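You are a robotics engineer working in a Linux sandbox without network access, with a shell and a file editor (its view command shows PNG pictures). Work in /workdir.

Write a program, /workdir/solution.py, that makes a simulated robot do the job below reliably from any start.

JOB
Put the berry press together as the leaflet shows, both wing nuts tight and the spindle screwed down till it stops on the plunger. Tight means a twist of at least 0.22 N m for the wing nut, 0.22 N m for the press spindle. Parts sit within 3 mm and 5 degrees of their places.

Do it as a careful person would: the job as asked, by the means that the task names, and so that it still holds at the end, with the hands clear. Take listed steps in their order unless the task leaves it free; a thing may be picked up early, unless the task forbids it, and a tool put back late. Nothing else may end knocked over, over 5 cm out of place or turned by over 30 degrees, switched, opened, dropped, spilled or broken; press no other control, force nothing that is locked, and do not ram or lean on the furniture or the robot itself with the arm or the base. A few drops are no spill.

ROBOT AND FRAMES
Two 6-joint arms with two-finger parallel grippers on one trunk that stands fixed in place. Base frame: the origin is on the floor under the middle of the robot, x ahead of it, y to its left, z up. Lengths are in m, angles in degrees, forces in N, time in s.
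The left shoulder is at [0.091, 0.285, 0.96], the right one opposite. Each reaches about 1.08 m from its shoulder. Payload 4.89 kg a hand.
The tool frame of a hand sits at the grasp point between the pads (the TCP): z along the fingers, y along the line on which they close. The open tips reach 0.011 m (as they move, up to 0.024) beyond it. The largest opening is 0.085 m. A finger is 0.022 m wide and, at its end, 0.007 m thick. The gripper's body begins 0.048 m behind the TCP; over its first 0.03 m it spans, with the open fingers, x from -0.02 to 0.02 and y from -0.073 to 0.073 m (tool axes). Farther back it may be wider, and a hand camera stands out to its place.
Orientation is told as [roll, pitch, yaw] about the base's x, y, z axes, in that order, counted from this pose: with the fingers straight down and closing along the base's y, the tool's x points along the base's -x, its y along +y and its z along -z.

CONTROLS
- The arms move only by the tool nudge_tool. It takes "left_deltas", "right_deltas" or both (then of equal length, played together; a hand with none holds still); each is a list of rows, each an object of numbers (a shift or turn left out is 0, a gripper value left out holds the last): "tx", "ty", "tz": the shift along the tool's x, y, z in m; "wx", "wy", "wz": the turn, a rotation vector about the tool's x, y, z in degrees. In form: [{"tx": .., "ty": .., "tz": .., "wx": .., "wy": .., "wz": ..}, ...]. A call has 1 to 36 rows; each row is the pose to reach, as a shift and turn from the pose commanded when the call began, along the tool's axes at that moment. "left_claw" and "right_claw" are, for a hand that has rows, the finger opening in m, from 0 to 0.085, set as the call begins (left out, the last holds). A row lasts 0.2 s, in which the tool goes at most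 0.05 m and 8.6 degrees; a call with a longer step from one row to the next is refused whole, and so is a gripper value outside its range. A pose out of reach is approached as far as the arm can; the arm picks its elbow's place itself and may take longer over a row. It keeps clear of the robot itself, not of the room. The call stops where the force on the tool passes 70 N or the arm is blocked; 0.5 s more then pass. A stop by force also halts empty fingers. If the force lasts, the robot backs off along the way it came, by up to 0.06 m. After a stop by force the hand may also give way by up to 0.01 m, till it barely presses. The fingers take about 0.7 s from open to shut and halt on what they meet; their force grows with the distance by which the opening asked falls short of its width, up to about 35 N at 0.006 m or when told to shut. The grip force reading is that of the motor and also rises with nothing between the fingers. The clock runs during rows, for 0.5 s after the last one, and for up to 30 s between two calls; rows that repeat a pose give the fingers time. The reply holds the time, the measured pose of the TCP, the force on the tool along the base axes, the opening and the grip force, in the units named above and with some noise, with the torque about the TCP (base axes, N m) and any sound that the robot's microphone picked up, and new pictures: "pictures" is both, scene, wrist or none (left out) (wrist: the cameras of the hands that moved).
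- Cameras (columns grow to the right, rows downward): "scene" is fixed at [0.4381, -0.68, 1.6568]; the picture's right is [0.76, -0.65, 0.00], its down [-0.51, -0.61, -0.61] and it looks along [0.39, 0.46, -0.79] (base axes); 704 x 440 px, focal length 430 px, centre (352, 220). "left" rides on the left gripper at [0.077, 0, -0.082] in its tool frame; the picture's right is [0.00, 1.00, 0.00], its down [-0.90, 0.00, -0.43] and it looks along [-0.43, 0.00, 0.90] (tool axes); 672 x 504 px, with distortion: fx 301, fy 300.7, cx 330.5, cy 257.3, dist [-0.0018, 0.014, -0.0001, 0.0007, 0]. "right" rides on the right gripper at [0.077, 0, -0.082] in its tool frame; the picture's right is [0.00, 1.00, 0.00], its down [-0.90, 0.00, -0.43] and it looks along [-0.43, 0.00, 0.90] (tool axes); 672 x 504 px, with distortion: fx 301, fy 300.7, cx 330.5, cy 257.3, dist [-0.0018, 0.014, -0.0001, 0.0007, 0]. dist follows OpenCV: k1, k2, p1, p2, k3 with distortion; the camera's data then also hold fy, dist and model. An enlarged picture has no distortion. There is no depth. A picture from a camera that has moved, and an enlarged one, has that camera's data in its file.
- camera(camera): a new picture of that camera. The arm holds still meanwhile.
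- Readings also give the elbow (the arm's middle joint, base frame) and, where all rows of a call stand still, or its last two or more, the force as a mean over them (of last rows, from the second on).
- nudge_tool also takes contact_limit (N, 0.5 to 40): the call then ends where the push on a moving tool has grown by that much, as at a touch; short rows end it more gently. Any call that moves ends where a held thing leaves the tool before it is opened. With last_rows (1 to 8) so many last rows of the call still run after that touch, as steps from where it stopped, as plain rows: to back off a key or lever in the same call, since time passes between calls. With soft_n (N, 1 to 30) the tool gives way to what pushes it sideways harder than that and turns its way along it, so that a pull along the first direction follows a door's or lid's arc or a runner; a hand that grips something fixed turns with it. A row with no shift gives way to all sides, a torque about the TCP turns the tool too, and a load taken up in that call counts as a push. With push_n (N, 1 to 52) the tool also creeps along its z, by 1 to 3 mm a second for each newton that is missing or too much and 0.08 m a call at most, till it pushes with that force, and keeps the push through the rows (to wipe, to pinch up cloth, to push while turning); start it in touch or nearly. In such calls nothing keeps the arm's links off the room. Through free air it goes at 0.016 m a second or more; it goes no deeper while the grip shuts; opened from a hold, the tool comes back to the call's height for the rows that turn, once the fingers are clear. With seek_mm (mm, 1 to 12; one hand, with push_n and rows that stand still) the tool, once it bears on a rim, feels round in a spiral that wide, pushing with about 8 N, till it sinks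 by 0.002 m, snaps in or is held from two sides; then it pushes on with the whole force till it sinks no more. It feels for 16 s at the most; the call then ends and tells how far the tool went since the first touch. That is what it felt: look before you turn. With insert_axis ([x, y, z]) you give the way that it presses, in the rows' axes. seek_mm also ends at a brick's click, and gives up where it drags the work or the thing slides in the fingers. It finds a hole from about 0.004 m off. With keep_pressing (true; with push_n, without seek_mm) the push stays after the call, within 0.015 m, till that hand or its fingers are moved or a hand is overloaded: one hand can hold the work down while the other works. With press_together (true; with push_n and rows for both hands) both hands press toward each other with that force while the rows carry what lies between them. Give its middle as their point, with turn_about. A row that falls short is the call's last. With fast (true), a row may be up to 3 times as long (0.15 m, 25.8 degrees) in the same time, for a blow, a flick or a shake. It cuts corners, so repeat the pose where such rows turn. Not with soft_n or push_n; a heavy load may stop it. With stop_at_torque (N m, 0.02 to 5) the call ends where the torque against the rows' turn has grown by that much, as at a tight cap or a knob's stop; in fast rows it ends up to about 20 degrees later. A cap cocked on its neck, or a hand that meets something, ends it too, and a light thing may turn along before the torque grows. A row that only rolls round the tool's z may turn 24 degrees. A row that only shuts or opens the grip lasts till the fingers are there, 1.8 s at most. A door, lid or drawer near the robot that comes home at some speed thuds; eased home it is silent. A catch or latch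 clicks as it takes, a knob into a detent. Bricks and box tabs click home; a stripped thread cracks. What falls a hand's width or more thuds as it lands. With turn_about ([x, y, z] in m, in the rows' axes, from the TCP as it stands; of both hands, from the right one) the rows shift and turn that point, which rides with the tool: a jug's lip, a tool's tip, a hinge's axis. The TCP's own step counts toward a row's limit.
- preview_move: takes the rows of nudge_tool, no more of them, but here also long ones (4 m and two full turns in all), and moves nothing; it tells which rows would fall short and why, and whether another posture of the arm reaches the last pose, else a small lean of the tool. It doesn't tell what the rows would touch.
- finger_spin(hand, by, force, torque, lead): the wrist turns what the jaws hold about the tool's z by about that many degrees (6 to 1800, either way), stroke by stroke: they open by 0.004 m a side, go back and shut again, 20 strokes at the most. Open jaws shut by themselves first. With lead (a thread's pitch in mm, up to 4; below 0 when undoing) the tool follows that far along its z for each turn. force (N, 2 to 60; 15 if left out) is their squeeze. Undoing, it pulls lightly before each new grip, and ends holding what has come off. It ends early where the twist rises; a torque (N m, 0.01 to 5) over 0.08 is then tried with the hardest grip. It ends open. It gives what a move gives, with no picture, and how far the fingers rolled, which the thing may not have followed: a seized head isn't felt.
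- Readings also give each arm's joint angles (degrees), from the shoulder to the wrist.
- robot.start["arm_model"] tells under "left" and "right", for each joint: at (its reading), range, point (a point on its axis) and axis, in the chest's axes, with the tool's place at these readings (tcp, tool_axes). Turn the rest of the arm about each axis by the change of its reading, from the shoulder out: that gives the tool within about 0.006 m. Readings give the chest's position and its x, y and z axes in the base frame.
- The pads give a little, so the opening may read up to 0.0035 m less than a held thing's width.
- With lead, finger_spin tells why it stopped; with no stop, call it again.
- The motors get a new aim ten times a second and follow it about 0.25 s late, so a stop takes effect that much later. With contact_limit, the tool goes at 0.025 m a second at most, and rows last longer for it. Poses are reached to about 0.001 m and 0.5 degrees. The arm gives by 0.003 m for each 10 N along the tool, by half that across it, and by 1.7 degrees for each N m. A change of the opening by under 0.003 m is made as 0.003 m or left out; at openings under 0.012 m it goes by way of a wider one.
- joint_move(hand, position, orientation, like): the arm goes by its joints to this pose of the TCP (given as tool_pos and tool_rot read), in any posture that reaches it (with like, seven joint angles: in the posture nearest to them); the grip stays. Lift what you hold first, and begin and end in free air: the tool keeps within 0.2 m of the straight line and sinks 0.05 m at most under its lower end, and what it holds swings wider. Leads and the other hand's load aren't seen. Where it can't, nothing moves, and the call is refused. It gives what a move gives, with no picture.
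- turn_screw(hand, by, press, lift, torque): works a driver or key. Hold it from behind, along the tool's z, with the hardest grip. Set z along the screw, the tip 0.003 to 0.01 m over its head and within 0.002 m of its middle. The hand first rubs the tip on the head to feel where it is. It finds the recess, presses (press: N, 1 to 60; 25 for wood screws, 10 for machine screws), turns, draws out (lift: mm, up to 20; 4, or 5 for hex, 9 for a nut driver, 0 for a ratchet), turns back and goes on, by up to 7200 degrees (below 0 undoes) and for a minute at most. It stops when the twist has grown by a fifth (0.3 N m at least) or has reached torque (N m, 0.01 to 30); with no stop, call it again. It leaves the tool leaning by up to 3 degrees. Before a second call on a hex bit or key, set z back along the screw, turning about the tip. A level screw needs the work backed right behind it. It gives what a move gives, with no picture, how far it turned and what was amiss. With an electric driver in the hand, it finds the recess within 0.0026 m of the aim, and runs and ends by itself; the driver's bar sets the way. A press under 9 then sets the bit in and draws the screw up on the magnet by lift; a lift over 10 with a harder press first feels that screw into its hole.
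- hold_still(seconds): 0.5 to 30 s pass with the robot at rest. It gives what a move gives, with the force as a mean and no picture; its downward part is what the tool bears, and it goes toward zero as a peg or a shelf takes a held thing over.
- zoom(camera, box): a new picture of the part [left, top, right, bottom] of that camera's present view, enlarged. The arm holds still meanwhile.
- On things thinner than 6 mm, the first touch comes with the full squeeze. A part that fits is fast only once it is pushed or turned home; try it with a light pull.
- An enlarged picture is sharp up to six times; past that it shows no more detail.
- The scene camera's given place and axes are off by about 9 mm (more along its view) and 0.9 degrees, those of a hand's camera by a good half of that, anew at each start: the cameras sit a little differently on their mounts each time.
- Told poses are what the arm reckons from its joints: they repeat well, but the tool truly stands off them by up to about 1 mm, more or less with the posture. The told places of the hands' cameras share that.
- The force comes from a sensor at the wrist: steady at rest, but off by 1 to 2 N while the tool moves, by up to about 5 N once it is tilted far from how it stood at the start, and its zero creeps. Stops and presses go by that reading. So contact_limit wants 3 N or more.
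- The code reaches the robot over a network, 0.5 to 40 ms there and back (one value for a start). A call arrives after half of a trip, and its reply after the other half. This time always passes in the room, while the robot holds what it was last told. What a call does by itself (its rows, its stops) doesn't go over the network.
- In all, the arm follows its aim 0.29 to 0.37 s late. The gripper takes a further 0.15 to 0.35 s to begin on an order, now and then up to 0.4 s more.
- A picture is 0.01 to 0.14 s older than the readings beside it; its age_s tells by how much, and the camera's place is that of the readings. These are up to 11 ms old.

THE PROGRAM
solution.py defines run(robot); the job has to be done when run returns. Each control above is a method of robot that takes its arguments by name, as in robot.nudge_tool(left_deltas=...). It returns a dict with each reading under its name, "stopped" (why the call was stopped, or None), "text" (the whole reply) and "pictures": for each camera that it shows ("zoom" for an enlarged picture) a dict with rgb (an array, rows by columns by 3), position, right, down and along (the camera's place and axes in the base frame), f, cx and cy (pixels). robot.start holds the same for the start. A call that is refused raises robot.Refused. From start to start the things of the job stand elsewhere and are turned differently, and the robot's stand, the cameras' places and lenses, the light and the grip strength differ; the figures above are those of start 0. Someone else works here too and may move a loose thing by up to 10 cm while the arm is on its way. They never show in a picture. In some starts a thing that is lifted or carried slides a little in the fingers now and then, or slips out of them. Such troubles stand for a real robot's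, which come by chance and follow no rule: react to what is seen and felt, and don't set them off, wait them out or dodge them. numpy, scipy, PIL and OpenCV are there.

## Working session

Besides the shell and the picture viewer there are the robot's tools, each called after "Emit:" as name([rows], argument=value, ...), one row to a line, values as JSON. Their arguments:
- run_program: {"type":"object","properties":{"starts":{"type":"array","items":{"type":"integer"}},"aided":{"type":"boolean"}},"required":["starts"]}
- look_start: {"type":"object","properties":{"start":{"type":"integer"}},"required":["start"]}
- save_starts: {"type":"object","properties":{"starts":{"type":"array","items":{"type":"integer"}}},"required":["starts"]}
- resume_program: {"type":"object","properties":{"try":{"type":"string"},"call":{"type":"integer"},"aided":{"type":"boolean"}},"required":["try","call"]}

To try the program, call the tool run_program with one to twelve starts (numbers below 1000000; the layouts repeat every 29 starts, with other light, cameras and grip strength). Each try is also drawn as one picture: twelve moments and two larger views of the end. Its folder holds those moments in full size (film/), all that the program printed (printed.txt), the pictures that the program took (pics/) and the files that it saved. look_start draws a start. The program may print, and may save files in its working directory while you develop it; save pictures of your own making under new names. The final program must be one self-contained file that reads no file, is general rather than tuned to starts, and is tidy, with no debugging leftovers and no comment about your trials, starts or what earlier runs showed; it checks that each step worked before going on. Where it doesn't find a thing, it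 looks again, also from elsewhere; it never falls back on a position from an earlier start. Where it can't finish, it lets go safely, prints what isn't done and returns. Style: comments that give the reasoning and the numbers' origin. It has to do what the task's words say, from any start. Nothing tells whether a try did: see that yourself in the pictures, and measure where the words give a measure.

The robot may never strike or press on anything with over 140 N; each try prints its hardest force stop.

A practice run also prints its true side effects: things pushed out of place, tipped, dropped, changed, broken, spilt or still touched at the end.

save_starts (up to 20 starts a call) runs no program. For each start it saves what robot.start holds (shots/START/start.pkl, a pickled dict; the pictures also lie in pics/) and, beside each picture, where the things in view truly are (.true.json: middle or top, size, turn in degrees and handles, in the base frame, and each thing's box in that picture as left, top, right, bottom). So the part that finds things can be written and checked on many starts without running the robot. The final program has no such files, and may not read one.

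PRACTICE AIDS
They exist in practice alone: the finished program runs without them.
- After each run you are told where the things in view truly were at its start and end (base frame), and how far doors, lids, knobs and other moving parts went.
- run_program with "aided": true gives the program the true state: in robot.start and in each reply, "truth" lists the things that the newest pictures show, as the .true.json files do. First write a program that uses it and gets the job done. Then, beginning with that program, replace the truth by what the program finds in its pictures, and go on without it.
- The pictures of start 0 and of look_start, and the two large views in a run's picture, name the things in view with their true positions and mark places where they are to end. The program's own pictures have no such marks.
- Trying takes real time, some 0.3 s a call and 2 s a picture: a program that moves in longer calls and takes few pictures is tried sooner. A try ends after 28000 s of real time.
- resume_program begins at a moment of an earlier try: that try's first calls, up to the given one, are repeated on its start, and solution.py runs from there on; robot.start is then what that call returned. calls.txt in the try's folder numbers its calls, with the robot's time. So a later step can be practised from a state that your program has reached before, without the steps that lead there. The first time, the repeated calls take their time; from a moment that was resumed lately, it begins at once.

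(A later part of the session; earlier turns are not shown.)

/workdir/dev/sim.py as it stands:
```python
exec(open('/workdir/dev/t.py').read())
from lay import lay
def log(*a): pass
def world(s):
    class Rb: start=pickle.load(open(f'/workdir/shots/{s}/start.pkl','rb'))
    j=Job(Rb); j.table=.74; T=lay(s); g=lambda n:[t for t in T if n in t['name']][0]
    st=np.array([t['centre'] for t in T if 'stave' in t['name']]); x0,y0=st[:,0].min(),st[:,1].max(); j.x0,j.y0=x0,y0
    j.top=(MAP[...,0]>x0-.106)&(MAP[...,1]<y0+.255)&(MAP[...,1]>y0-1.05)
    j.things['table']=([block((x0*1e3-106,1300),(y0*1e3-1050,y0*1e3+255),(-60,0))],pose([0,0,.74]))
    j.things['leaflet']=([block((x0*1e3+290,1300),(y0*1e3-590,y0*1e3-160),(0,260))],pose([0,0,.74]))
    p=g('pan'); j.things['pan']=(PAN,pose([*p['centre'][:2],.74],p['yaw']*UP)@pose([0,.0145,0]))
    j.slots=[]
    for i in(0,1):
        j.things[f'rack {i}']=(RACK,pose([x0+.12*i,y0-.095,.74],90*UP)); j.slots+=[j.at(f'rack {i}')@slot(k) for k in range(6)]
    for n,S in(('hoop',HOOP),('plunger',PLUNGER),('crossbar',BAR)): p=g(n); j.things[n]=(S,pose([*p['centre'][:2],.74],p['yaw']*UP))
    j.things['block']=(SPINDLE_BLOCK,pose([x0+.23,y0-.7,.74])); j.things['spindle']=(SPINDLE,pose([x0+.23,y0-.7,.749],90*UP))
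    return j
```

```bash
cd /workdir; cat src/p7*.py
```

```text
# ------------------------------------------------------------------------------------------------ handling

FLAT = [2 * MM, 2 * MM, 0.3 * MM, 0, 0, 3]                  # the doubt about a part that rests on a known level,
ROLLING = [2 * MM, 2 * MM, 0.5 * MM, 3, 3, 3]               # about one that may have rolled or may lean,
THREADED = [1 * MM, 1 * MM, 2 * MM, 0.5, 0.5, 3]            # about one on its thread,
IN_PADS = [1.5 * MM, 0.4 * MM, 1.5 * MM, 0.5, 2, 0.5]       # and about one in the fingers, in tool axes
PART_OF = {'post': ('pan', 'crossbar')}                     # these models overlap it, but don't hide it
# Where a part is tried if it bears on a rim: two rings, spaced by about the play that the fits have.
PECKS = [0 * X] + [r * MM * toward(a + turn) for r, turn in ((1.3, 0), (2.5, 30)) for a in (0, 180, 60, 240, 120, 300)]


class Grip:
    """A way to hold a part: the tool's pose in the part's frame.

    The point `at` (mm) comes to lie between the pads, `depth` mm behind their tips. At yaw 0 the fingers close
    along the frame's y; `tilt` swings them about that line. `spare` is the gap at each pad before it shuts.
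    """

    def __init__(self, at, yaw, width, depth, tilt=0, aside=0, spare=5, frame=np.eye(4), cost=None, least=None,
                 feels=False):
        self.width, self.opening = width * MM, (width + 2 * spare) * MM
        self.least = (width - 4.5 if least is None else least) * MM      # the pads give by up to 3.5 mm
        self.pose = (frame @ pose(np.array(at) * MM) @ spin(yaw) @ DOWN @ pose(turn=tilt * Y)
                     @ pose([aside * MM, 0, depth * MM - tip_reach(self.width)]))
        self.cost, self.feels = abs(tilt) / 5 if cost is None else cost, feels

    def holds(self, arm):
        return self.least < arm.width < self.width + 4 * MM


def backed(T, by=40 * MM):
    return T @ pose([0, 0, -by])


def upright(T):
    return pose(T[:3, 3], bearing(T[:3, 0]) * UP)


def kind_of(name):
    return name.rstrip(' 0123456789')


def middle_of(solids):
    return (np.min([s.low for s in solids], 0) + np.max([s.high for s in solids], 0)) / 2


def radius_of(solids, flat=False):
    corners = np.vstack([s.corners for s in solids]) - middle_of(solids)
    return np.linalg.norm(corners[:, :2] if flat else corners, axis=1).max()


def postures(kind, rough):
    """The poses in which a part may be resting where it was spotted."""
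    if kind == 'wing nut':
        # On its barrel, with the wings level or with one of them on the table (17.5 degrees); or standing.
        lying = [rough @ spin(yaw) @ pose([0, 12 * MM, NUT_RADIUS * MM], 90 * X) @ spin(roll)
                 for yaw in range(0, 360, 12) for roll in (0, 17.5, -17.5)]
        return lying + [rough @ spin(yaw) for yaw in range(0, 180, 10)]
    if kind == 'spindle':
        return [shifted(rough, SPINDLE_FOOT * MM * UP) @ spin(yaw) for yaw in range(90, 270, 6)]
    return [rough @ spin(yaw) for yaw in ((0, -2, 2) if kind == 'crossbar' else (0,))]


class Hands(Bench):
    """Finding, taking, carrying and setting down."""

    held = None                 # the tool's pose in the frame of the part that it holds

    def middle(self, name):
        solids, T = self.things[name]
        return carry(T, middle_of(solids))

    def close_up(self, arm, solids, T, margin):
        return arm.look(carry(T, middle_of(solids)), radius_of(solids) + margin)

    def refit(self, arm, name, span, doubt, yaws=(0,), least=0.35):
        """Measures a known part in a close-up, near where it is believed to be; tells whether it is there."""
        solids, T = self.things[name]
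        view, middle = self.close_up(arm, solids, T, span + 4 * MM), self.middle(name)
        others = self.others(name, 'table', *PART_OF.get(name, ()))
        edges_of = lambda v, S: visible_edges(v, solids, S, others)
        if len(edges_of(view, T)[0]) < 40:                  # it is hidden from here, so there is nothing to learn
            log('refit', name, view.n, 'hidden')  #dev
            return True
        guesses = [pose(middle, yaw * UP) @ shifted(T, -middle) for yaw in yaws]
        shifts = square(span, 1.25 * MM)
        S, quality, _ = fit_edges([view], edges_of, scan_edges([view], edges_of, guesses, shifts), doubt, reach=1.5 * MM)
        log('refit', name, view.n, show(S), 'moved', ((S - T)[:3, 3] * 1000).round(1), round(quality, 2))  #dev
        if quality > least:
            self.things[name] = (solids, S)
        return quality > least

    def triangulate(self, arm, name, yaws=(0,)):
        """Measures a part under the upright hand from two sides: it lies where the two lines of sight cross."""
        weights, pulls = [], []
        for again in (False, True):
            if again:
                arm.roll(-120 if arm.posture(arm.aim)[1] < 40 else 120)
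            if not self.refit(arm, name, 4 * MM, THREADED, yaws):
                return False
            sight = unit(self.middle(name) - carry(arm.pose, CAMERA[:3, 3]))
            weights.append(np.eye(3) - np.outer(sight, sight))
            pulls.append(weights[-1] @ self.middle(name))
        crossing = np.linalg.solve(sum(weights), sum(pulls))
        self.things[name] = (self.things[name][0], shifted(self.at(name), crossing - self.middle(name)))
        log('   crossing', show(self.at(name)))  #dev
        return True

    def sight(self, arm, name):
        """Looks for a loose part from up to three sides, within 0.14 m of where it was; tells whether it is there."""
        solids, kind = self.things[name][0], kind_of(name)
        last = self.middle(name)
        for T in islice(self.viewpoints(arm, last, 0.16 + radius_of(solids)), 3):
            if not self.travel(arm, T, 0.085):
                continue
            rough = spot([arm.look()], kind, self.table, (self.room(name, 'block') > 5 * MM) & (flat_distance(MAP, last) < 0.14))
            if rough is None:
                continue
            guesses = postures(kind, rough)
            self.things[name] = (solids, guesses[0])
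            view, others = self.close_up(arm, solids, guesses[0], 15 * MM), self.others(name, 'table')
            edges_of = lambda v, S: visible_edges(v, solids, S, others)
            T = scan_edges([view], edges_of, guesses, square(9 * MM, 1.5 * MM))
            T, quality, _ = fit_edges([view], edges_of, T, ROLLING if kind == 'wing nut' else FLAT)
            log('sight', name, view.n, show(rough), show(T), 'from last', ((rough[:3, 3] - last) * 1000).round(), round(quality, 2))  #dev
            if quality > 0.4:
                self.things[name] = (solids, T)
                return True
        return False

    def locate(self, name):
        """Measures a loose part afresh, as it may have been moved; if need be the whole table is searched."""
        solids, kind = self.things[name][0], kind_of(name)
        nearest = lambda: min((self.right, self.left), key=lambda arm: flat_distance(self.middle(name), arm.base))
        if self.sight(nearest(), name):
            return
        views = self.survey(self.left) + self.survey(self.right)
        allowed = self.room(name, 'block') > 5 * MM
        for _ in range(4):
            rough = spot(views, kind, self.table, allowed)
            if rough is None:
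                break
            self.things[name] = (solids, postures(kind, rough)[0])
            if self.sight(nearest(), name):
                return
            allowed = allowed & (flat_distance(MAP, rough[:3, 3]) > 40 * MM)
        raise Trouble(f'the {kind} was not found')

    def ease(self, arm, T, grip, rise, ignore):
        """How much room (mm) the open hand has at a pose and on its way there; None if it can't work there."""
        poses = [T, backed(T, 20 * MM), backed(T)]
        if not all(arm.reaches(S) for S in poses + [shifted(T, rise * UP)]):
            return None
        if self.gap(arm, T, grip.opening, ignore=ignore) < 0.5 * MM:
            return None
        gap = min(self.gap(arm, S, grip.opening, ignore=(*ignore, 'table')) for S in poses)
        return None if gap < 1.5 * MM else min(gap / MM, 10) - abs(arm.posture(T)[1]) / 100

    def plan(self, arm, name, grips, goals, lift, drop, ignore=(), start=None):
        """The grip and the goal that leave the most room where the part is taken and where it is put, or None."""
        best, start = (-np.inf, None), self.at(name) if start is None else start
        for grip in sorted(grips, key=lambda g: g.cost):
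            if 20 - grip.cost < best[0]:
                break
            first = self.ease(arm, start @ grip.pose, grip, lift, (name,))
            for goal in goals if first is not None else ():
                second = self.ease(arm, goal @ grip.pose, grip, drop, (name, *ignore))
                if second is not None and first + second - grip.cost > best[0]:
                    best = (first + second - grip.cost, (grip, goal))
                if second is not None and second > 8.5:
                    break
        return best[1]

    def clear_spots(self, name, radius, arms):
        """A few places on the table with `radius` free round them, the handiest for the given arms first."""
        room, cells = self.room(name)[::10, ::10], MAP[::10, ::10] + self.table * UP
        # A small thing may skid 30 mm when a grip fails, so up to 45 mm more room are worth a longer way.
        cost = np.max([flat_distance(cells, arm.base) for arm in arms], 0) + flat_distance(cells, self.at(name)[:3, 3]) / 8 \
            - 4 * np.minimum(room - radius, 45 * MM)
        chosen = []
        for p in cells[room > radius][cost[room > radius].argsort()]:
            if all(flat_distance(p, q) > 50 * MM for q in chosen) and len(chosen) < 14:
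                chosen.append(p)
        return chosen

    def take(self, arm, name, grip, lift):
        """Grips a part and lifts it; tells whether it was there."""
        if not self.travel(arm, backed(self.at(name) @ grip.pose), grip.opening):
            return False
        if not self.refit(arm, name, 2.5 * MM, FLAT, least=0.3):
            return False
        pick = self.at(name) @ grip.pose
        arm.move(backed(pick, 20 * MM))
        if arm.move(pick, contact_limit=6) or np.linalg.norm((arm.pose - pick)[:3, 3]) < 2 * MM:
            if grip.feels:
                # The pads have to reach right down: feel for the table, then rise by what they lengthen as they shut.
                arm.move(shifted(pick, -6 * MM * UP), shift=1.5 * MM, contact_limit=4)
                longer = (tip_reach(grip.width) - tip_reach(arm.width)) * -pick[2, 2]
                arm.move(shifted(pick, (arm.pose[2, 3] - pick[2, 3] + longer + 0.2 * MM) * UP))
            arm.claw(0)
            if grip.holds(arm):
                self.held = inv(self.at(name)) @ arm.pose
                arm.move(shifted(arm.aim, lift * UP), shift=15 * MM)
                return True
        self.let_go(arm, grip)
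        return False

    def in_hand(self, arm, name, grip):
        """Measures how a part sits in the fingers now. The pads leave it free to slide and swing between them."""
        solids, others, held = self.things[name][0], self.others(name, 'table'), self.held
        self.things[name] = (solids, arm.pose @ inv(held))
        if not grip.holds(arm):
            raise Slipped(f'the {kind_of(name)} slipped out of the fingers')
        view = self.close_up(arm, solids, self.at(name), 10 * MM)

        def edges_of(v, tool):
            points, tangents = visible_edges(v, solids, tool @ inv(held), others)
            return carry(inv(held), points), tangents @ held[:3, :3]

        axes = arm.pose[:3, :3]
        doubt = np.array(IN_PADS) * [1, 1, 1, 6 if name == 'hoop' else 1, 1, 1]
        tool, quality, _ = fit_edges([view], edges_of, arm.pose, doubt, axes, reach=1.5 * MM)
        log('in hand', name, view.n, show(inv(arm.pose) @ tool), round(quality, 2))  #dev
        if quality < 0.6:
            swung = [arm.pose @ pose(turn=a * Y) for a in range(-15, 16, 3)]
            rough = scan_edges([view], edges_of, swung, square(10 * MM, MM, axes[:, 0], axes[:, 2]))
            slid, better, _ = fit_edges([view], edges_of, rough, doubt, axes, reach=1.5 * MM)
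            log('   slid?', show(inv(arm.pose) @ slid), round(better, 2))  #dev
            if better > quality + 0.1:
                tool = slid
        self.held = held @ inv(tool) @ arm.pose

    def bring(self, arm, name, grip, goal):
        """Carries the held part to a pose in free air and lines it up there."""
        self.in_hand(arm, name, grip)
        solids, T = self.things.pop(name)
        try:
            arrived = self.travel(arm, goal @ self.held, load=carry(inv(self.held), skin(solids)))
        finally:
            self.things[name] = (solids, arm.pose @ inv(self.held))
        if not arrived:
            raise Trouble(f'there is no free way for the {kind_of(name)}')
        self.in_hand(arm, name, grip)
        arm.settle(goal @ self.held)

    def lower(self, arm, goal, limit=9):
        """Lowers the held part till something bears it; tells how far short of the goal that was."""
        T = goal @ self.held
        arm.move(shifted(T, -2.5 * MM * UP), contact_limit=limit)
        log('short %.1f' % ((arm.pose - T)[2, 3] * 1000))  #dev
        return (arm.pose - T)[2, 3]

    def seat(self, arm, name, grip, goal, drop, slack=3 * MM):
        """Sets the held part into its place from `drop` above; if it bears on a rim, it is lifted and tried beside."""
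        self.bring(arm, name, grip, shifted(goal, drop * UP))
        short = None
        for offset in PECKS:
            if short is not None:
                arm.move(shifted(arm.aim, 3 * MM * UP))
                arm.settle(shifted(goal, offset + (short + 3 * MM) * UP) @ self.held)
            short = self.lower(arm, shifted(goal, offset))
            if not grip.holds(arm):
                raise Slipped(f'the {kind_of(name)} slipped out of the fingers')
            if short < slack:
                self.things[name] = (self.things[name][0], shifted(goal, offset))
                return
        raise Trouble(f'the {kind_of(name)} would not go into its place')

    def let_go(self, arm, grip):
        arm.claw(grip.opening)
        self.held = None
        arm.move(backed(arm.aim), shift=15 * MM)

    def transfer(self, arm, name, grip, goal, lift, drop, slack=3 * MM):
        """Takes a part to a goal and lets go of it; tells whether it is seen there afterwards."""
        log('TRANSFER', arm.side, name, show(self.at(name)), '->', show(goal), 'grip', show(grip.pose))  #dev
        if not self.take(arm, name, grip, lift):
            return False
        self.seat(arm, name, grip, goal, drop, slack)
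        self.let_go(arm, grip)
        return self.refit(arm, name, 2.5 * MM, ROLLING, least=0.3)
```

```bash
cd /workdir; cat src/p8*.py
```

```text
# ------------------------------------------------------------------------------------------------ the job

def low_grip(frame, yaw, width, tilt, **more):
    """A grip on a small thing that lies on the table, at the origin of `frame`, with the pads 1 mm over the table.

    A tilted pad reaches down with one corner only, so that corner goes beside the thing's middle.
    """
    lean = np.radians(abs(tilt))
    aside = np.sign(tilt) * min(8.0, abs(tilt) / 2.5)
    return Grip((0, 0, 1 + (11 - abs(aside)) * np.sin(lean) + 2 * np.cos(lean)), yaw, width, 2, tilt, aside, frame=frame, **more)


def table_frame(T):
    """For a nut on its side, perhaps rolled onto a wing: a level frame on the table under its base, y along its axis."""
    return pose(T[:3, 3] - NUT_RADIUS * MM * UP, (bearing(T[:3, 2]) - 90) * UP)


def nut_shifts(T):
    """Grips on each pair of opposite sides of a lying nut's outline. They only serve to move it about."""
    sides = ((0, WING_TIP, 90, NUT_SPAN), (0.5, 15.5, 66, 40.3), (-3, 14, 41, 36.3), (0, 11.7, 0, 23.5))
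    return [low_grip(inv(T) @ table_frame(T) @ pose([side * x * MM, y * MM, 0]), flip + side * yaw, width, tilt, spare=4, least=10)
            for x, y, yaw, width in sides for side in ((1, -1) if 0 < yaw < 90 else (1,)) for flip in (0, 180)
            for tilt in (0, 15, -15, 30, -30, 45, -45, 55, -55)]


def nut_raises(T):
    """Grips across the wing tips, leaning toward the nut's top, so that they still serve when it stands."""
    return [low_grip(inv(T) @ table_frame(T) @ pose([0, WING_TIP * MM, 0]), 90 * side, NUT_SPAN, side * tilt,
                     cost=abs(tilt - 25) / 5, feels=True)
            for side in (1, -1) for tilt in (15, 25, 35, 45)]


# The staves by the posts are held by their edges, as no finger fits between stave and post; the others by their
# faces, as no finger fits between two staves.
STAVE_EDGES = [Grip((0, 0, 86), yaw, 22, 10) for yaw in (0, 180)]
STAVE_FACES = [Grip((0, 0, 86), yaw, 12, 10, tilt, spare=4) for yaw in (90, -90) for tilt in (0, 10, -10, 20, -20, 30, -30)]
HOOP_GRIPS = [Grip((0, 57.5, 8), yaw, 23, 6, frame=spin(a)) for a in range(0, 360, 30) for yaw in (0, 180)]
PLUNGER_GRIPS = [Grip((0, 0, 104), yaw, 39.8, 10, tilt) for yaw in range(0, 360, 30) for tilt in (0, 15, -15)]
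BAR_GRIPS = [Grip((0, 0, 8), yaw, 30, 5) for yaw in (0, 180)] + \
            [low_grip(pose((BAR_HEIGHT + 1) * MM * UP), yaw, 28, tilt, cost=2 + abs(tilt) / 5)
             for yaw in range(0, 360, 15) for tilt in (0, 15, -15, 25, -25, 35, -35, 45, -45)]
NUT_GRIPS = [Grip((0, 0, 6), yaw, 2 * NUT_RADIUS, 3, spare=6) for yaw in (0, 180)]
HUB_GRIPS = [Grip((0, 0, 87), yaw, 22, 7, spare=8) for yaw in (0, 180)]
LEANING_HUB_GRIPS = [Grip((0, 0, 87), yaw + off, 22, 7, tilt) for yaw in (0, 180) for off in (22, -22)
                     for tilt in (10, -10, 15, -15, 20, -20, 25, -25, 30, -30)]

Thread = namedtuple('Thread', 'grips opening rise pitch start seat')
NUT_THREAD = Thread(NUT_GRIPS, 56 * MM, 0, 1.25 * MM, 202 * MM, (SHOULDER + BAR_HEIGHT) * MM)
SPINDLE_THREAD = Thread(HUB_GRIPS, 38 * MM, 24 * MM, 3 * MM, 167.5 * MM, (PAN_FLOOR + PLUNGER_HEIGHT) * MM)


def all_round(T, step=30):
    return [T @ spin(a) for a in range(0, 360, step)]


class Job(Hands):
    """The leaflet's steps."""

    def look_round(self):
        """Finds the table and all parts, and calibrates both hand cameras."""
        left, right = self.left, self.right
        views = self.survey(right)
        self.set_wood(right, views, right.base[2] - 0.2)
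        # Only at the table's true height do all pictures put the thin hoop in one place and at its size.
        tone, (height,), *shape, _, _ = LOOKS['hoop']
        self.table = max(right.base[2] - np.arange(0.14, 0.32, 0.01),
                         key=lambda z: best_match(plan_view(views, tone, z + height * MM), *shape)[0])
        self.things['pan'] = ([rod(118, 0, POST_TOP)], self.must(spot(views, 'pan', self.table), 'pan'))
        T, close = self.calibrate(right, ring_edges_alone, self.at('pan'), RING_TOP * MM, 70 * MM, range(0, 30, 3), True)
        self.table = T[2, 3]
        for view in views:
            view.remount(right.mount)
        self.things['pan'] = (PAN, self.orient_pan(T, views + close))
        more = self.survey(left)
        self.set_wood(left, more, self.table)
        self.chart_table(views + more)
        for name in ('rack 0', 'rack 1'):
            self.things[name] = (FULL_RACK, self.must(spot(more, 'rack', self.table, self.room() > 35 * MM), 'stave rack'))
        front, rear = sorted(('rack 0', 'rack 1'), key=lambda name: self.at(name)[0, 3])
        rack_edges = lambda name: lambda v, S: visible_edges(v, FULL_RACK, S, self.others(name, 'table'))
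        T, close = self.calibrate(left, rack_edges(front), self.at(front), 60 * MM, 110 * MM, (-2, -1, 0, 1, 2), False)
        for view in more:
            view.remount(left.mount)
        guesses = [pose([*self.at(rear)[:2, 3], T[2, 3]], T[:3, :3]) @ spin(a) for a in (-2, -1, 0, 1, 2)]
        S = scan_edges(more, rack_edges(rear), guesses, square(15 * MM, 1.5 * MM))
        S, quality, _ = fit_edges(more + close, rack_edges(rear), S, FLAT)
        log('rack', show(S), quality)  #dev
        left.level = self.table - T[2, 3]
        left.aim = shifted(left.aim, left.level * UP)
        self.slots = []
        for name, rack in ((front, T), (rear, S)):
            self.things[name] = (RACK, shifted(rack, (self.table - rack[2, 3]) * UP))
            self.slots += [self.at(name) @ slot(k) for k in range(6)]
        for k, T in enumerate(self.slots):
            self.things[f'stave {k}'] = (STAVE, T)
        for name, solids in (('hoop', HOOP), ('plunger', PLUNGER), ('crossbar', BAR), ('spindle', SPINDLE)):
            rough = self.must(spot(views, name, self.table, self.room() > 10 * MM), name)
            self.things[name] = (solids, postures(name, rough)[0])
        self.things['block'] = (SPINDLE_BLOCK, pose(rough[:3, 3]))
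        for name in ('wing nut 0', 'wing nut 1'):
            rough = spot(more, 'wing nut', self.table, self.room() > 8 * MM)
            log('nut score', spot.score)  #dev
            self.things[name] = (NUT, postures('wing nut', self.must(rough, 'wing nut'))[0])
        for name, (solids, T) in self.things.items(): name[:5] != 'stave' and log(name, show(T))  #dev

    def pan_reach(self, T):
        """How far from the right arm's foot the farthest work on the pan lies."""
        posts = carry(T, np.outer([1, -1], POST_X * MM * X))
        return max(*flat_distance(posts, self.right.base), flat_distance(T[:3, 3], self.right.base) + SOCKET_RADIUS * MM)

    def drag_plan(self):
        """The shortest free pull that brings the pan in reach: the poses of the shut hand at its start and end."""
        arm, T = self.right, self.at('pan')
        room, others = self.room('pan'), self.others('pan', 'table')
        outline = carry(T, np.vstack([solid.corners for solid in PAN[:3]]))
        for length, aside in product(np.arange(0.02, 0.2, 0.01), (0, 12, -12, 24, -24, 36, -36, 48, -48, 60, -60)):
            way = toward(arm.heading(T[:3, 3]) + 180 + aside)
            goal = shifted(T, length * way)
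            if self.pan_reach(goal) > WORK_REACH - 8 * MM or room.flat[flat_distance(MAP, goal[:3, 3]).argmin()] < 0.115:
                continue
            gaps = [least_gap(outline + s * way, np.zeros(len(outline)), others) for s in np.linspace(0, length, 8)]
            if min(gaps) < min(12 * MM, gaps[0] - MM):
                continue
            # The shut fingers meet the ring's inner wall 33 mm from its middle, with their tips 8 mm over its floor.
            hook = T[:3, 3] + 33 * MM * way + (PAN_FLOOR * MM + 8 * MM + tip_reach(0)) * UP
            poses = [arm.rolled(hook, -UP, roll) for roll in range(-150, 151, 15)]
            pulls = [(shifted(S, -10 * MM * way), S, shifted(S, (length + DRAG_LOSS) * way)) for S in poses]
            clearance = lambda a, b, c: min(least_gap(*arm.body(a, 0), [(POSTS, T)]), least_gap(*arm.body(b, 0), [(POSTS, T)]),
                                            self.gap(arm, b, 0, ignore=['pan']), self.gap(arm, c, 0, ignore=['pan']))
            a, b, c = max(pulls, key=lambda pull: clearance(*pull))
            if clearance(a, b, c) > 6 * MM and arm.reaches(backed(a)):
                return a, c, goal
        raise Trouble('the pan is out of reach and hemmed in')

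    def sight_pan(self):
        """Measures the pan afresh by its ring, from two sides."""
        arm, views, (_, T) = self.right, [], self.things['pan']
        self.things['pan'] = ([rod(118, 0, POST_TOP)], T)
        for S in self.viewpoints(arm, T[:3, 3] + RING_TOP * MM * UP, 0.26):
            if len(views) < 2 and self.travel(arm, S, 0.085):
                views.append(arm.look(T[:3, 3] + RING_TOP * MM * UP, 150 * MM))
                S = scan_edges(views[-1:], ring_edges_alone, [T @ spin(a) for a in range(-15, 15, 3)], square(18 * MM, 1.5 * MM), True)
                T, quality, _ = fit_edges(views, ring_edges_alone, S, FLAT, signed=True)
                log('pan', views[-1].n, show(T), quality)  #dev
        if quality < 0.4:
            raise Trouble('the pan was not found')
        self.things['pan'] = (PAN, self.orient_pan(shifted(T, (self.table - T[2, 3]) * UP), views))

    def draw_pan_near(self):
        """Slides the pan along the table till the right hand reaches all of it with the fingers straight down."""
        arm = self.right
        for _ in range(4):
            if self.pan_reach(self.at('pan')) < WORK_REACH:
                return
            start, end, goal = self.drag_plan()
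            log('DRAG', show(start), show(end))  #dev
            arm.claw(0)
            if self.travel(arm, backed(start)) and arm.move(start, contact_limit=8):
                arm.move(end, shift=6 * MM)
                self.things['pan'] = (PAN, shifted(goal, (arm.pose - end)[:3, 3] * [1, 1, 0]))
                arm.move(shifted(arm.aim, -15 * MM * unit((end - start)[:3, 3])))
            arm.move(shifted(arm.aim, (start[2, 3] + 0.2 - arm.aim[2, 3]) * UP))
            self.sight_pan()
        raise Trouble('the pan would not slide')

    def racked(self):
        """The staves that are not in the pan yet, the nearest to the right arm first."""
        names = [name for name in self.things if kind_of(name) == 'stave' and name not in self.done]
        return sorted(names, key=lambda name: flat_distance(self.middle(name), self.right.base))

    def pass_staves(self):
        """The left hand moves staves that the right one can't reach into empty slots that it can."""
        handy = lambda name, T: any(self.ease(self.right, T @ g.pose, g, 30 * MM, [name]) is not None for g in STAVE_FACES if not g.cost)
        for name in [name for name in self.racked() if not handy(name, self.at(name))]:
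            empty = [T for T in self.slots if handy(name, T)
                     and all(flat_distance(T[:3, 3], self.middle(other)) > 15 * MM for other in self.racked())]
            plan = self.plan(self.left, name, STAVE_EDGES + STAVE_FACES, [S for T in empty for S in all_round(T, 180)], 30 * MM, 24 * MM)
            if plan and not self.transfer(self.left, name, *plan, 30 * MM, 24 * MM):
                raise Trouble('stave not passed')

    def set_staves(self):
        for k in (0, 6, 1, 2, 3, 4, 5, 7, 8, 9, 10, 11):
            for _ in range(4):
                grips, goals = STAVE_FACES if k % 6 else STAVE_EDGES, all_round(self.at('pan') @ socket(k), 180)
                plans = ((name, self.plan(self.right, name, grips, goals, 30 * MM, 28 * MM)) for name in self.racked())
                name, plan = next((found for found in plans if found[1]), (None, None))
                if plan is None:
                    self.pass_staves()
                elif self.transfer(self.right, name, *plan, 30 * MM, 28 * MM):
                    self.done.append(name)
                    break
                else:
                    raise Trouble('stave not set')
            else:
                raise Trouble('a stave could not be set')

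    def install(self, name, grips, height, step, drop):
        """Puts a part on the pan's axis, `height` mm over the table."""
        for _ in range(4):
            self.locate(name)
            plan = self.plan(self.right, name, grips, all_round(self.at('pan') @ pose(height * MM * UP), step), 20 * MM, drop)
            if plan is None:
                raise Trouble(f'the {name} is out of reach')
            if self.transfer(self.right, name, *plan, 20 * MM, drop):
                return
        raise Trouble(f'the {name} could not be put on')

    def set_hoop(self):
        self.install('hoop', HOOP_GRIPS, HOOP_SEAT, 30, 20 * MM)

    def set_plunger(self):
        self.install('plunger', PLUNGER_GRIPS, PAN_FLOOR, 30, 0.115)

    def set_crossbar(self):
        self.install('crossbar', BAR_GRIPS, SHOULDER, 180, 38 * MM)

    def regrip(self, name, thread, look):
        """Lets go of a part on its thread, turns the hand back as far as the wrist goes and grips it again."""
        arm, (solids, T) = self.right, self.things[name]
        now = upright(arm.pose @ inv(self.held))
        self.things[name] = (solids, pose([*T[:2, 3], now[2, 3]], now[:3, :3]))
        arm.claw(thread.opening)
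        self.held = None
        if thread.rise:
            clear = backed(arm.aim, thread.rise)
            over = backed(self.at(name) @ thread.grips[0].pose, thread.rise)[:3, 3]
            arm.follow(arm.line(arm.aim, clear, 12 * MM) + arm.line(clear, arm.rolled(over, -UP, arm.posture(clear)[1])))
        if look and not self.triangulate(arm, name, range(-36, 13, 6)):
            raise Slipped(f'the {kind_of(name)} is not on its thread')
        poses = [upright(self.at(name)) @ grip.pose for grip in thread.grips]
        T = max((S for S in poses if arm.reaches(S)), key=lambda S: arm.posture(S)[1])
        arm.roll(arm.posture(arm.aim)[1] - arm.posture(T)[1])
        if thread.rise:
            arm.settle(backed(T, thread.rise), 2 * MM)
            if not arm.move(T, contact_limit=6):
                raise Trouble(f'the hand was stopped at the {kind_of(name)}')
        arm.settle(T, 0.9 * MM)
        arm.claw(0)
        if not thread.grips[0].holds(arm):
            raise Slipped(f'the {kind_of(name)} is not on its thread')
        self.held = inv(upright(self.at(name))) @ arm.pose

    def tighten(self):
        """Turns on in small steps; tells whether the twist reached its mark."""
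        arm = self.right
        zero = arm.twist()
        for turned in np.arange(0, arm.posture(arm.aim)[1] + STROKE_END, 2.5):
            arm.roll(2.5)
            if arm.torque[2] - zero > 0.75 * TWIST and arm.twist() - zero > TWIST:
                return True
            if turned % 60 == 57.5 and arm.twist() - zero < 0.06:
                break
        return False

    def screw(self, name, thread):
        """Screws the held part down, a stroke of the wrist at a time, till it is tight on its seat."""
        arm, firm, calm = self.right, False, False
        for stroke in range(int(3 * (thread.start - thread.seat) / thread.pitch) + 8):
            self.regrip(name, thread, look=not calm or stroke % 4 == 0)
            left = self.at(name)[2, 3] - self.table - thread.seat
            log('STROKE', stroke, 'over seat %.1f' % (left * 1000))  #dev
            if firm and left < 3 * MM:
                firm = calm = False
                if self.tighten():
                    self.things[name] = (self.things[name][0], upright(arm.pose @ inv(self.held)))
                    arm.claw(thread.opening)
                    arm.move(backed(arm.aim), shift=15 * MM)
                    self.triangulate(arm, name, range(-30, 31, 6))  #dev
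                    return
            else:
                before = arm.force
                firm = not arm.roll(arm.posture(arm.aim)[1] + STROKE_END, ROW_ROLL if left > 2 * MM + thread.pitch else 10, thread.pitch, stop_at_torque=0.12)
                calm = not firm and np.linalg.norm(arm.force - before) < 5
        raise Trouble(f'the {kind_of(name)} did not come tight')

    def pinpoint(self, name):
        """Measures what a part is to be screwed to, from just over it."""
        arm = self.right
        over = self.middle(name) + 65 * MM * UP
        if not (self.travel(arm, arm.rolled(over, -UP, -60), 0.085) and self.triangulate(arm, name)):
            raise Trouble(f'the {kind_of(name)} was not found')
        return upright(self.at(name))

    def stand_nut(self, name):
        """Gets a nut to stand, wings up, where the right hand can take it."""
        for _ in range(8):
            self.locate(name)
            T = self.at(name)
            if T[2, 2] > 0.9:
                if any(self.ease(self.right, T @ g.pose, g, 20 * MM, [name]) is not None for g in NUT_GRIPS):
                    return
                raise Trouble('standing nut out of reach')
            plan = self.raise_plan(name) or self.shift_plan(name, nut_shifts(T), lambda goal: self.raise_plan(name, goal))
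            if plan is None:
                raise Trouble('a wing nut lies where no hand can take it')
            self.transfer(plan[0], name, *plan[1:], 35 * MM, 25 * MM, slack=np.inf)
        raise Trouble('a wing nut would not stand')

    def set_nut(self, k):
        name, arm = f'wing nut {k}', self.right
        for _ in range(4):
            self.stand_nut(name)
            self.things['post'] = (POST_END, self.at('pan') @ pose([(1 - 2 * k) * POST_X * MM, 0, 0]))
            post = pose([*self.pinpoint('post')[:2, 3], self.table + NUT_THREAD.start])
            del self.things['post']
            plan = self.plan(arm, name, NUT_GRIPS, all_round(post), 20 * MM, 15 * MM)
            if plan and self.take(arm, name, plan[0], 20 * MM):
                self.seat(arm, name, *plan, 15 * MM)
                self.screw(name, NUT_THREAD)
                return
        raise Trouble('a wing nut could not be put on')

    def set_spindle(self):
        arm = self.right
        for _ in range(4):
            boss = pose([*self.pinpoint('crossbar')[:2, 3], self.table + SPINDLE_THREAD.start])
            self.locate('spindle')
            plan = self.plan(arm, 'spindle', HUB_GRIPS + LEANING_HUB_GRIPS, all_round(boss), 42 * MM, 50 * MM)
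            if plan and self.take(arm, 'spindle', plan[0], 42 * MM):
                self.seat(arm, 'spindle', *plan, 50 * MM, 10 * MM)
                self.screw('spindle', SPINDLE_THREAD)
                return
        raise Trouble('the spindle could not be put in')

    def raise_plan(self, name, start=None):
        """Which arm can stand a lying nut up, and how, at a place from which the right hand can take it."""
        for arm in (self.right, self.left):
            goals = [pose(p, yaw * UP) for p in self.clear_spots(name, 42 * MM, (arm, self.right))
                     if self.right.reaches(shifted(DOWN, p + 80 * MM * UP)) for yaw in range(0, 360, 30)]
            plan = self.plan(arm, name, nut_raises(self.at(name) if start is None else start), goals, 20 * MM, 15 * MM, start=start)
            if plan:
                return arm, *plan
        return None

    def shift_plan(self, name, grips, handy):
        """Which arm can move a part on the table to a place and turn for which `handy` holds, and how."""
        solids, T = self.things[name]
        about = shifted(T, -carry(T, middle_of(solids)) * [1, 1, 0] - self.table * UP)
        for arm in (self.right, self.left):
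            usable = [g for g in grips if self.ease(arm, T @ g.pose, g, 20 * MM, (name,)) is not None]
            spots = self.clear_spots(name, radius_of(solids, flat=True) + 25 * MM, (arm, self.right)) if usable else []
            for p, yaw in product(spots, range(0, 360, 30)):
                plan = self.plan(arm, name, usable, [pose(p, yaw * UP) @ about], 20 * MM, 15 * MM)
                if plan and handy(plan[1]):
                    return arm, *plan
        return None

    @staticmethod
    def must(T, name):
        if T is None:
            raise Trouble(f'the {name} was not found')
        return T

    @staticmethod
    def set_wood(arm, views, table):
        arm.wood = wood_colour(views, table)
        for view in views:
            view.wood = arm.wood

    @staticmethod
    def orient_pan(T, views):
        """The ring looks the same every 30 degrees; the posts and the spout tell which way the pan faces."""
        def shows(S, tone, points):
            total = 0.0
            for view in views:
                at = view.pixels(carry(S, np.array(points) * MM))[None]
                total += (sample(view.tone(tone), at) * sample(clear_of_hand(view), at) * view.inside(at)).sum()
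            return total

        posts = [(side * POST_X, 0, z) for side in (1, -1) for z in range(SHOULDER, POST_TOP, 3)]
        T = max((T @ spin(30 * k) for k in range(6)), key=lambda S: shows(S, 'metal', posts))
        return max((T, T @ spin(180)), key=lambda S: shows(S, 'red', [(0, -r, 40) for r in range(128, 146, 3)]))


def ring_edges_alone(view, T):
    return ring_edges(view, T, posts=[])


DRAG_LOSS = 17 * MM
WORK_REACH, STROKE_END, TWIST, HOOP_SEAT = 0.862, 160, 0.36, 128


def run(robot):
    robot = Counted(robot)  #dev
    job = Job(robot)
    job.done = []
    steps = [('finding the parts', job.look_round), ('drawing the pan near', job.draw_pan_near),
             ('the staves', job.set_staves), ('the hoop', job.set_hoop), ('the plunger', job.set_plunger),
             ('the crossbar', job.set_crossbar), ('the first wing nut', lambda: job.set_nut(0)),
             ('the second wing nut', lambda: job.set_nut(1)), ('the spindle', job.set_spindle),
             ('clearing the hands', lambda: job.park(job.busy))]
    for k, (name, step) in enumerate(steps):
        if skip(job, robot, k): continue  #dev
        try:
            step()
        except (Trouble, robot.Refused) as trouble:
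            log('GAVE UP', traceback.format_exc())  #dev
            print(f'Gave up: {trouble}. Not done:', ', '.join(name for name, _ in steps[k:]))
            return
```

```bash
cd /workdir; cat dev/dry.py dev/build.py dev/lg.sh dev/sv.py dev/ed.py; nproc; ls runs shots; df -h /workdir | tail -1
```

```text
# dry.py layouts... : kinematic dry run with perfect perception
exec(open('/workdir/dev/sim.py').read())
VERB='-v' in sys.argv
def log(*a):
    if VERB: print(*a)
STAT={}
def play(self,poses,claw=None,**o):
    for T in poses:
        if self.posture(T)[0]>STRETCH+.008 or abs(self.posture(T)[1])>171: STAT['far']=STAT.get('far',0)+1; log('FAR',self.posture(T))
    self.told=self.aim=poses[-1]; self.stopped=None; STAT['rows']=STAT.get('rows',0)+len(poses)+2.5; STAT['calls']=STAT.get('calls',0)+1
    if claw is not None: self.width=claw if claw>0 else getattr(self,'gw',0)
Arm.play=play; Arm.look=lambda *a,**k:None; Grip.holds=lambda s,a:True
class Dry(Job):
    def refit(s,*a,**k): return True
    def triangulate(s,*a,**k): return True
    def sight(s,arm,name,*a,**k):
        return any(s.travel(arm,T,.085) for T in islice(s.viewpoints(arm,s.middle(name),.16+radius_of(s.things[name][0])),3))
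    def sight_pan(s): s.sight(s.right,'pan')
    def take(s,arm,name,grip,*a): arm.gw=grip.width; r=Job.take(s,arm,name,grip,*a); s.moves.append(arm.side[0]+name[0]+('' if r else '!')); return r
    def in_hand(s,arm,name,grip): s.things[name]=(s.things[name][0],arm.pose@inv(s.held))
    def lower(s,arm,goal,*a): arm.move(goal@s.held); return 0
    def tighten(s): return True
    def screw(s,name,th):
        s.regrip(name,th,False); s.things[name]=(s.things[name][0],shifted(s.at(name),(th.seat-th.start)*UP)); a=s.right; a.claw(th.opening); a.move(backed(a.aim))
def dry(s,seed=None):
    j=world(s); j.__class__=Dry; j.done=[]; j.moves=[]; STAT.clear(); t=time.time()
    for k,T in enumerate(j.slots): j.things[f'stave {k}']=(STAVE,T)
    rng=np.random.default_rng(s if seed is None else seed)
    nuts=[t for t in lay(s) if 'nut' in t['name']]
    for k in range(2):
        if k<len(nuts) and seed is None: p,yaw=np.r_[nuts[k]['centre'][:2],.74],nuts[k]['yaw']
        else:
            ok=(j.room()>.024)&(MAP[...,0]<j.x0+.3)&(abs(MAP[...,1]-j.y0+.05)<.17); p=MAP[ok][rng.integers(ok.sum())]+.74*UP; yaw=rng.uniform(0,360)
        j.things[f'wing nut {k}']=(NUT,pose(p,yaw*UP)@pose([0,12*MM,NUT_RADIUS*MM],90*X))
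    if seed is not None: shake(j,rng)
    msg='ok'
    try:
        j.draw_pan_near(); j.set_staves(); j.set_hoop(); j.set_plunger(); j.set_crossbar(); j.set_nut(0); j.set_nut(1); j.set_spindle(); j.park(j.busy)
    except Trouble as e: msg='FAIL '+str(e)
    print(s,seed,len(nuts),msg,' '.join(j.moves).replace('rs ','+').replace('ls ','-'),STAT,'%.0fs'%(time.time()-t),flush=True); return j
def shake(j,rng):
    for n in ('hoop','plunger','crossbar'):
        S,T=j.things[n]
        for _ in range(50):
            U=shifted(T,rng.uniform(.03,.1)*toward(rng.uniform(0,360)))@spin(rng.uniform(-30,30)); P=carry(U,skin(S))
            if least_gap(P,np.zeros(len(P)),j.others(n,'table'))>.012 and P[:,0].min()>j.x0-.1 and P[:,1].min()>j.y0-1.04: j.things[n]=(S,U); break
if sys.argv[0].endswith('dry.py'):
    for a in sys.argv[1:]:
        if a!='-v': dry(*map(int,a.split(':')))
# build.py [final] [extra.py ...] [run:step]
import sys,glob,re,base64,pickle
fs=sorted(glob.glob('/workdir/src/p[1-9]*.py'))
extra=[a for a in sys.argv[1:] if a.endswith('.py')]
if 'final' in sys.argv:
    s=''.join(l for f in fs for l in open(f) if not l.rstrip().endswith('#dev'))
else:
    s=open(fs[0]).read()+open('/workdir/src/p0_dev.py').read()+''.join(open(f).read() for f in fs[1:]+extra)
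    for a in sys.argv[1:]:
        if ':' in a:
            r,k=a.split(':'); f=glob.glob(f'/workdir/runs/{r}*/state{k}.pkl')[0]; b=open(f,'rb').read()
            s=s.replace('STATE = None','STATE = %r'%base64.b64encode(b)); print('resume',f.split('/')[-2],'call',pickle.loads(b)['n'])
open('/workdir/solution.py','w').write(s.rstrip()+'\n'); compile(s,'solution.py','exec'); print(s.count('\n'),'lines')
#!/bin/bash
# lg.sh run [tail] : the log without arm lines
for d in /workdir/runs/$1 /workdir/runs/$1_*; do [ -d $d ] || continue; echo == $(basename $d) $(cut -c1-70 $d/printed.txt); grep -v "^   [rl] [t#]\|^  File\|^    \|GAVE UP\|run_path" $d/log.txt | sed 's/  */ /g;s/np.float64//g' | cut -c1-140 | tail -${2:-60}; done
# sv.py run cols scale n n n
exec(open('/workdir/dev/t.py').read())
P=views(sys.argv[1]); cols=int(sys.argv[2]); sc=float(sys.argv[3]); ims=[]
for n in sys.argv[4:]:
    im=cv2.resize(cv2.imdecode(P[int(n)]['jpg'],1),None,fx=sc,fy=sc,interpolation=cv2.INTER_AREA); cv2.putText(im,n,(4,16),0,.6,(0,255,255),2); ims.append(im)
cv2.imwrite('/workdir/v/a.png',vs([hs(ims[i:i+cols]) for i in range(0,len(ims),cols)]))
def sub(f,a,b,n=1):
    f='/workdir/src/'+f if '/' not in f else f
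    import glob; f=glob.glob(f+'*')[0]
    s=open(f).read(); assert s.count(a)>=1,(f,a); open(f,'w').write(s.replace(a,b,n))
def between(f,a,b,new):
    import glob; f=glob.glob('/workdir/src/'+f+'*')[0]
    s=open(f).read(); i=s.index(a); j=s.index(b,i) if b else len(s); open(f,'w').write(s[:i]+new+s[j:])
2
runs:
002_start1
004_start0
005_start0
006_start4
007_start4
008_start11
009_start0
009_start12
009_start13
009_start19
009_start23
009_start24
009_start26
009_start6
010_start22
011_start22
012_start22
013_start22
014_start22
015_start22
016_start22
017_start22
018_start22
019_start22
020_start22
021_start22
022_start22
023_start22
024_start22
025_start0
025_start1
025_start10
025_start2
025_start6
025_start7
025_start8
025_start9

shots:
0
1
10
11
12
13
14
15
16
17
18
19
2
20
21
22
23
24
25
26
27
28
3
4
5
6
7
8
9
/dev/vda        252G  2.5G   79G   4% /
```

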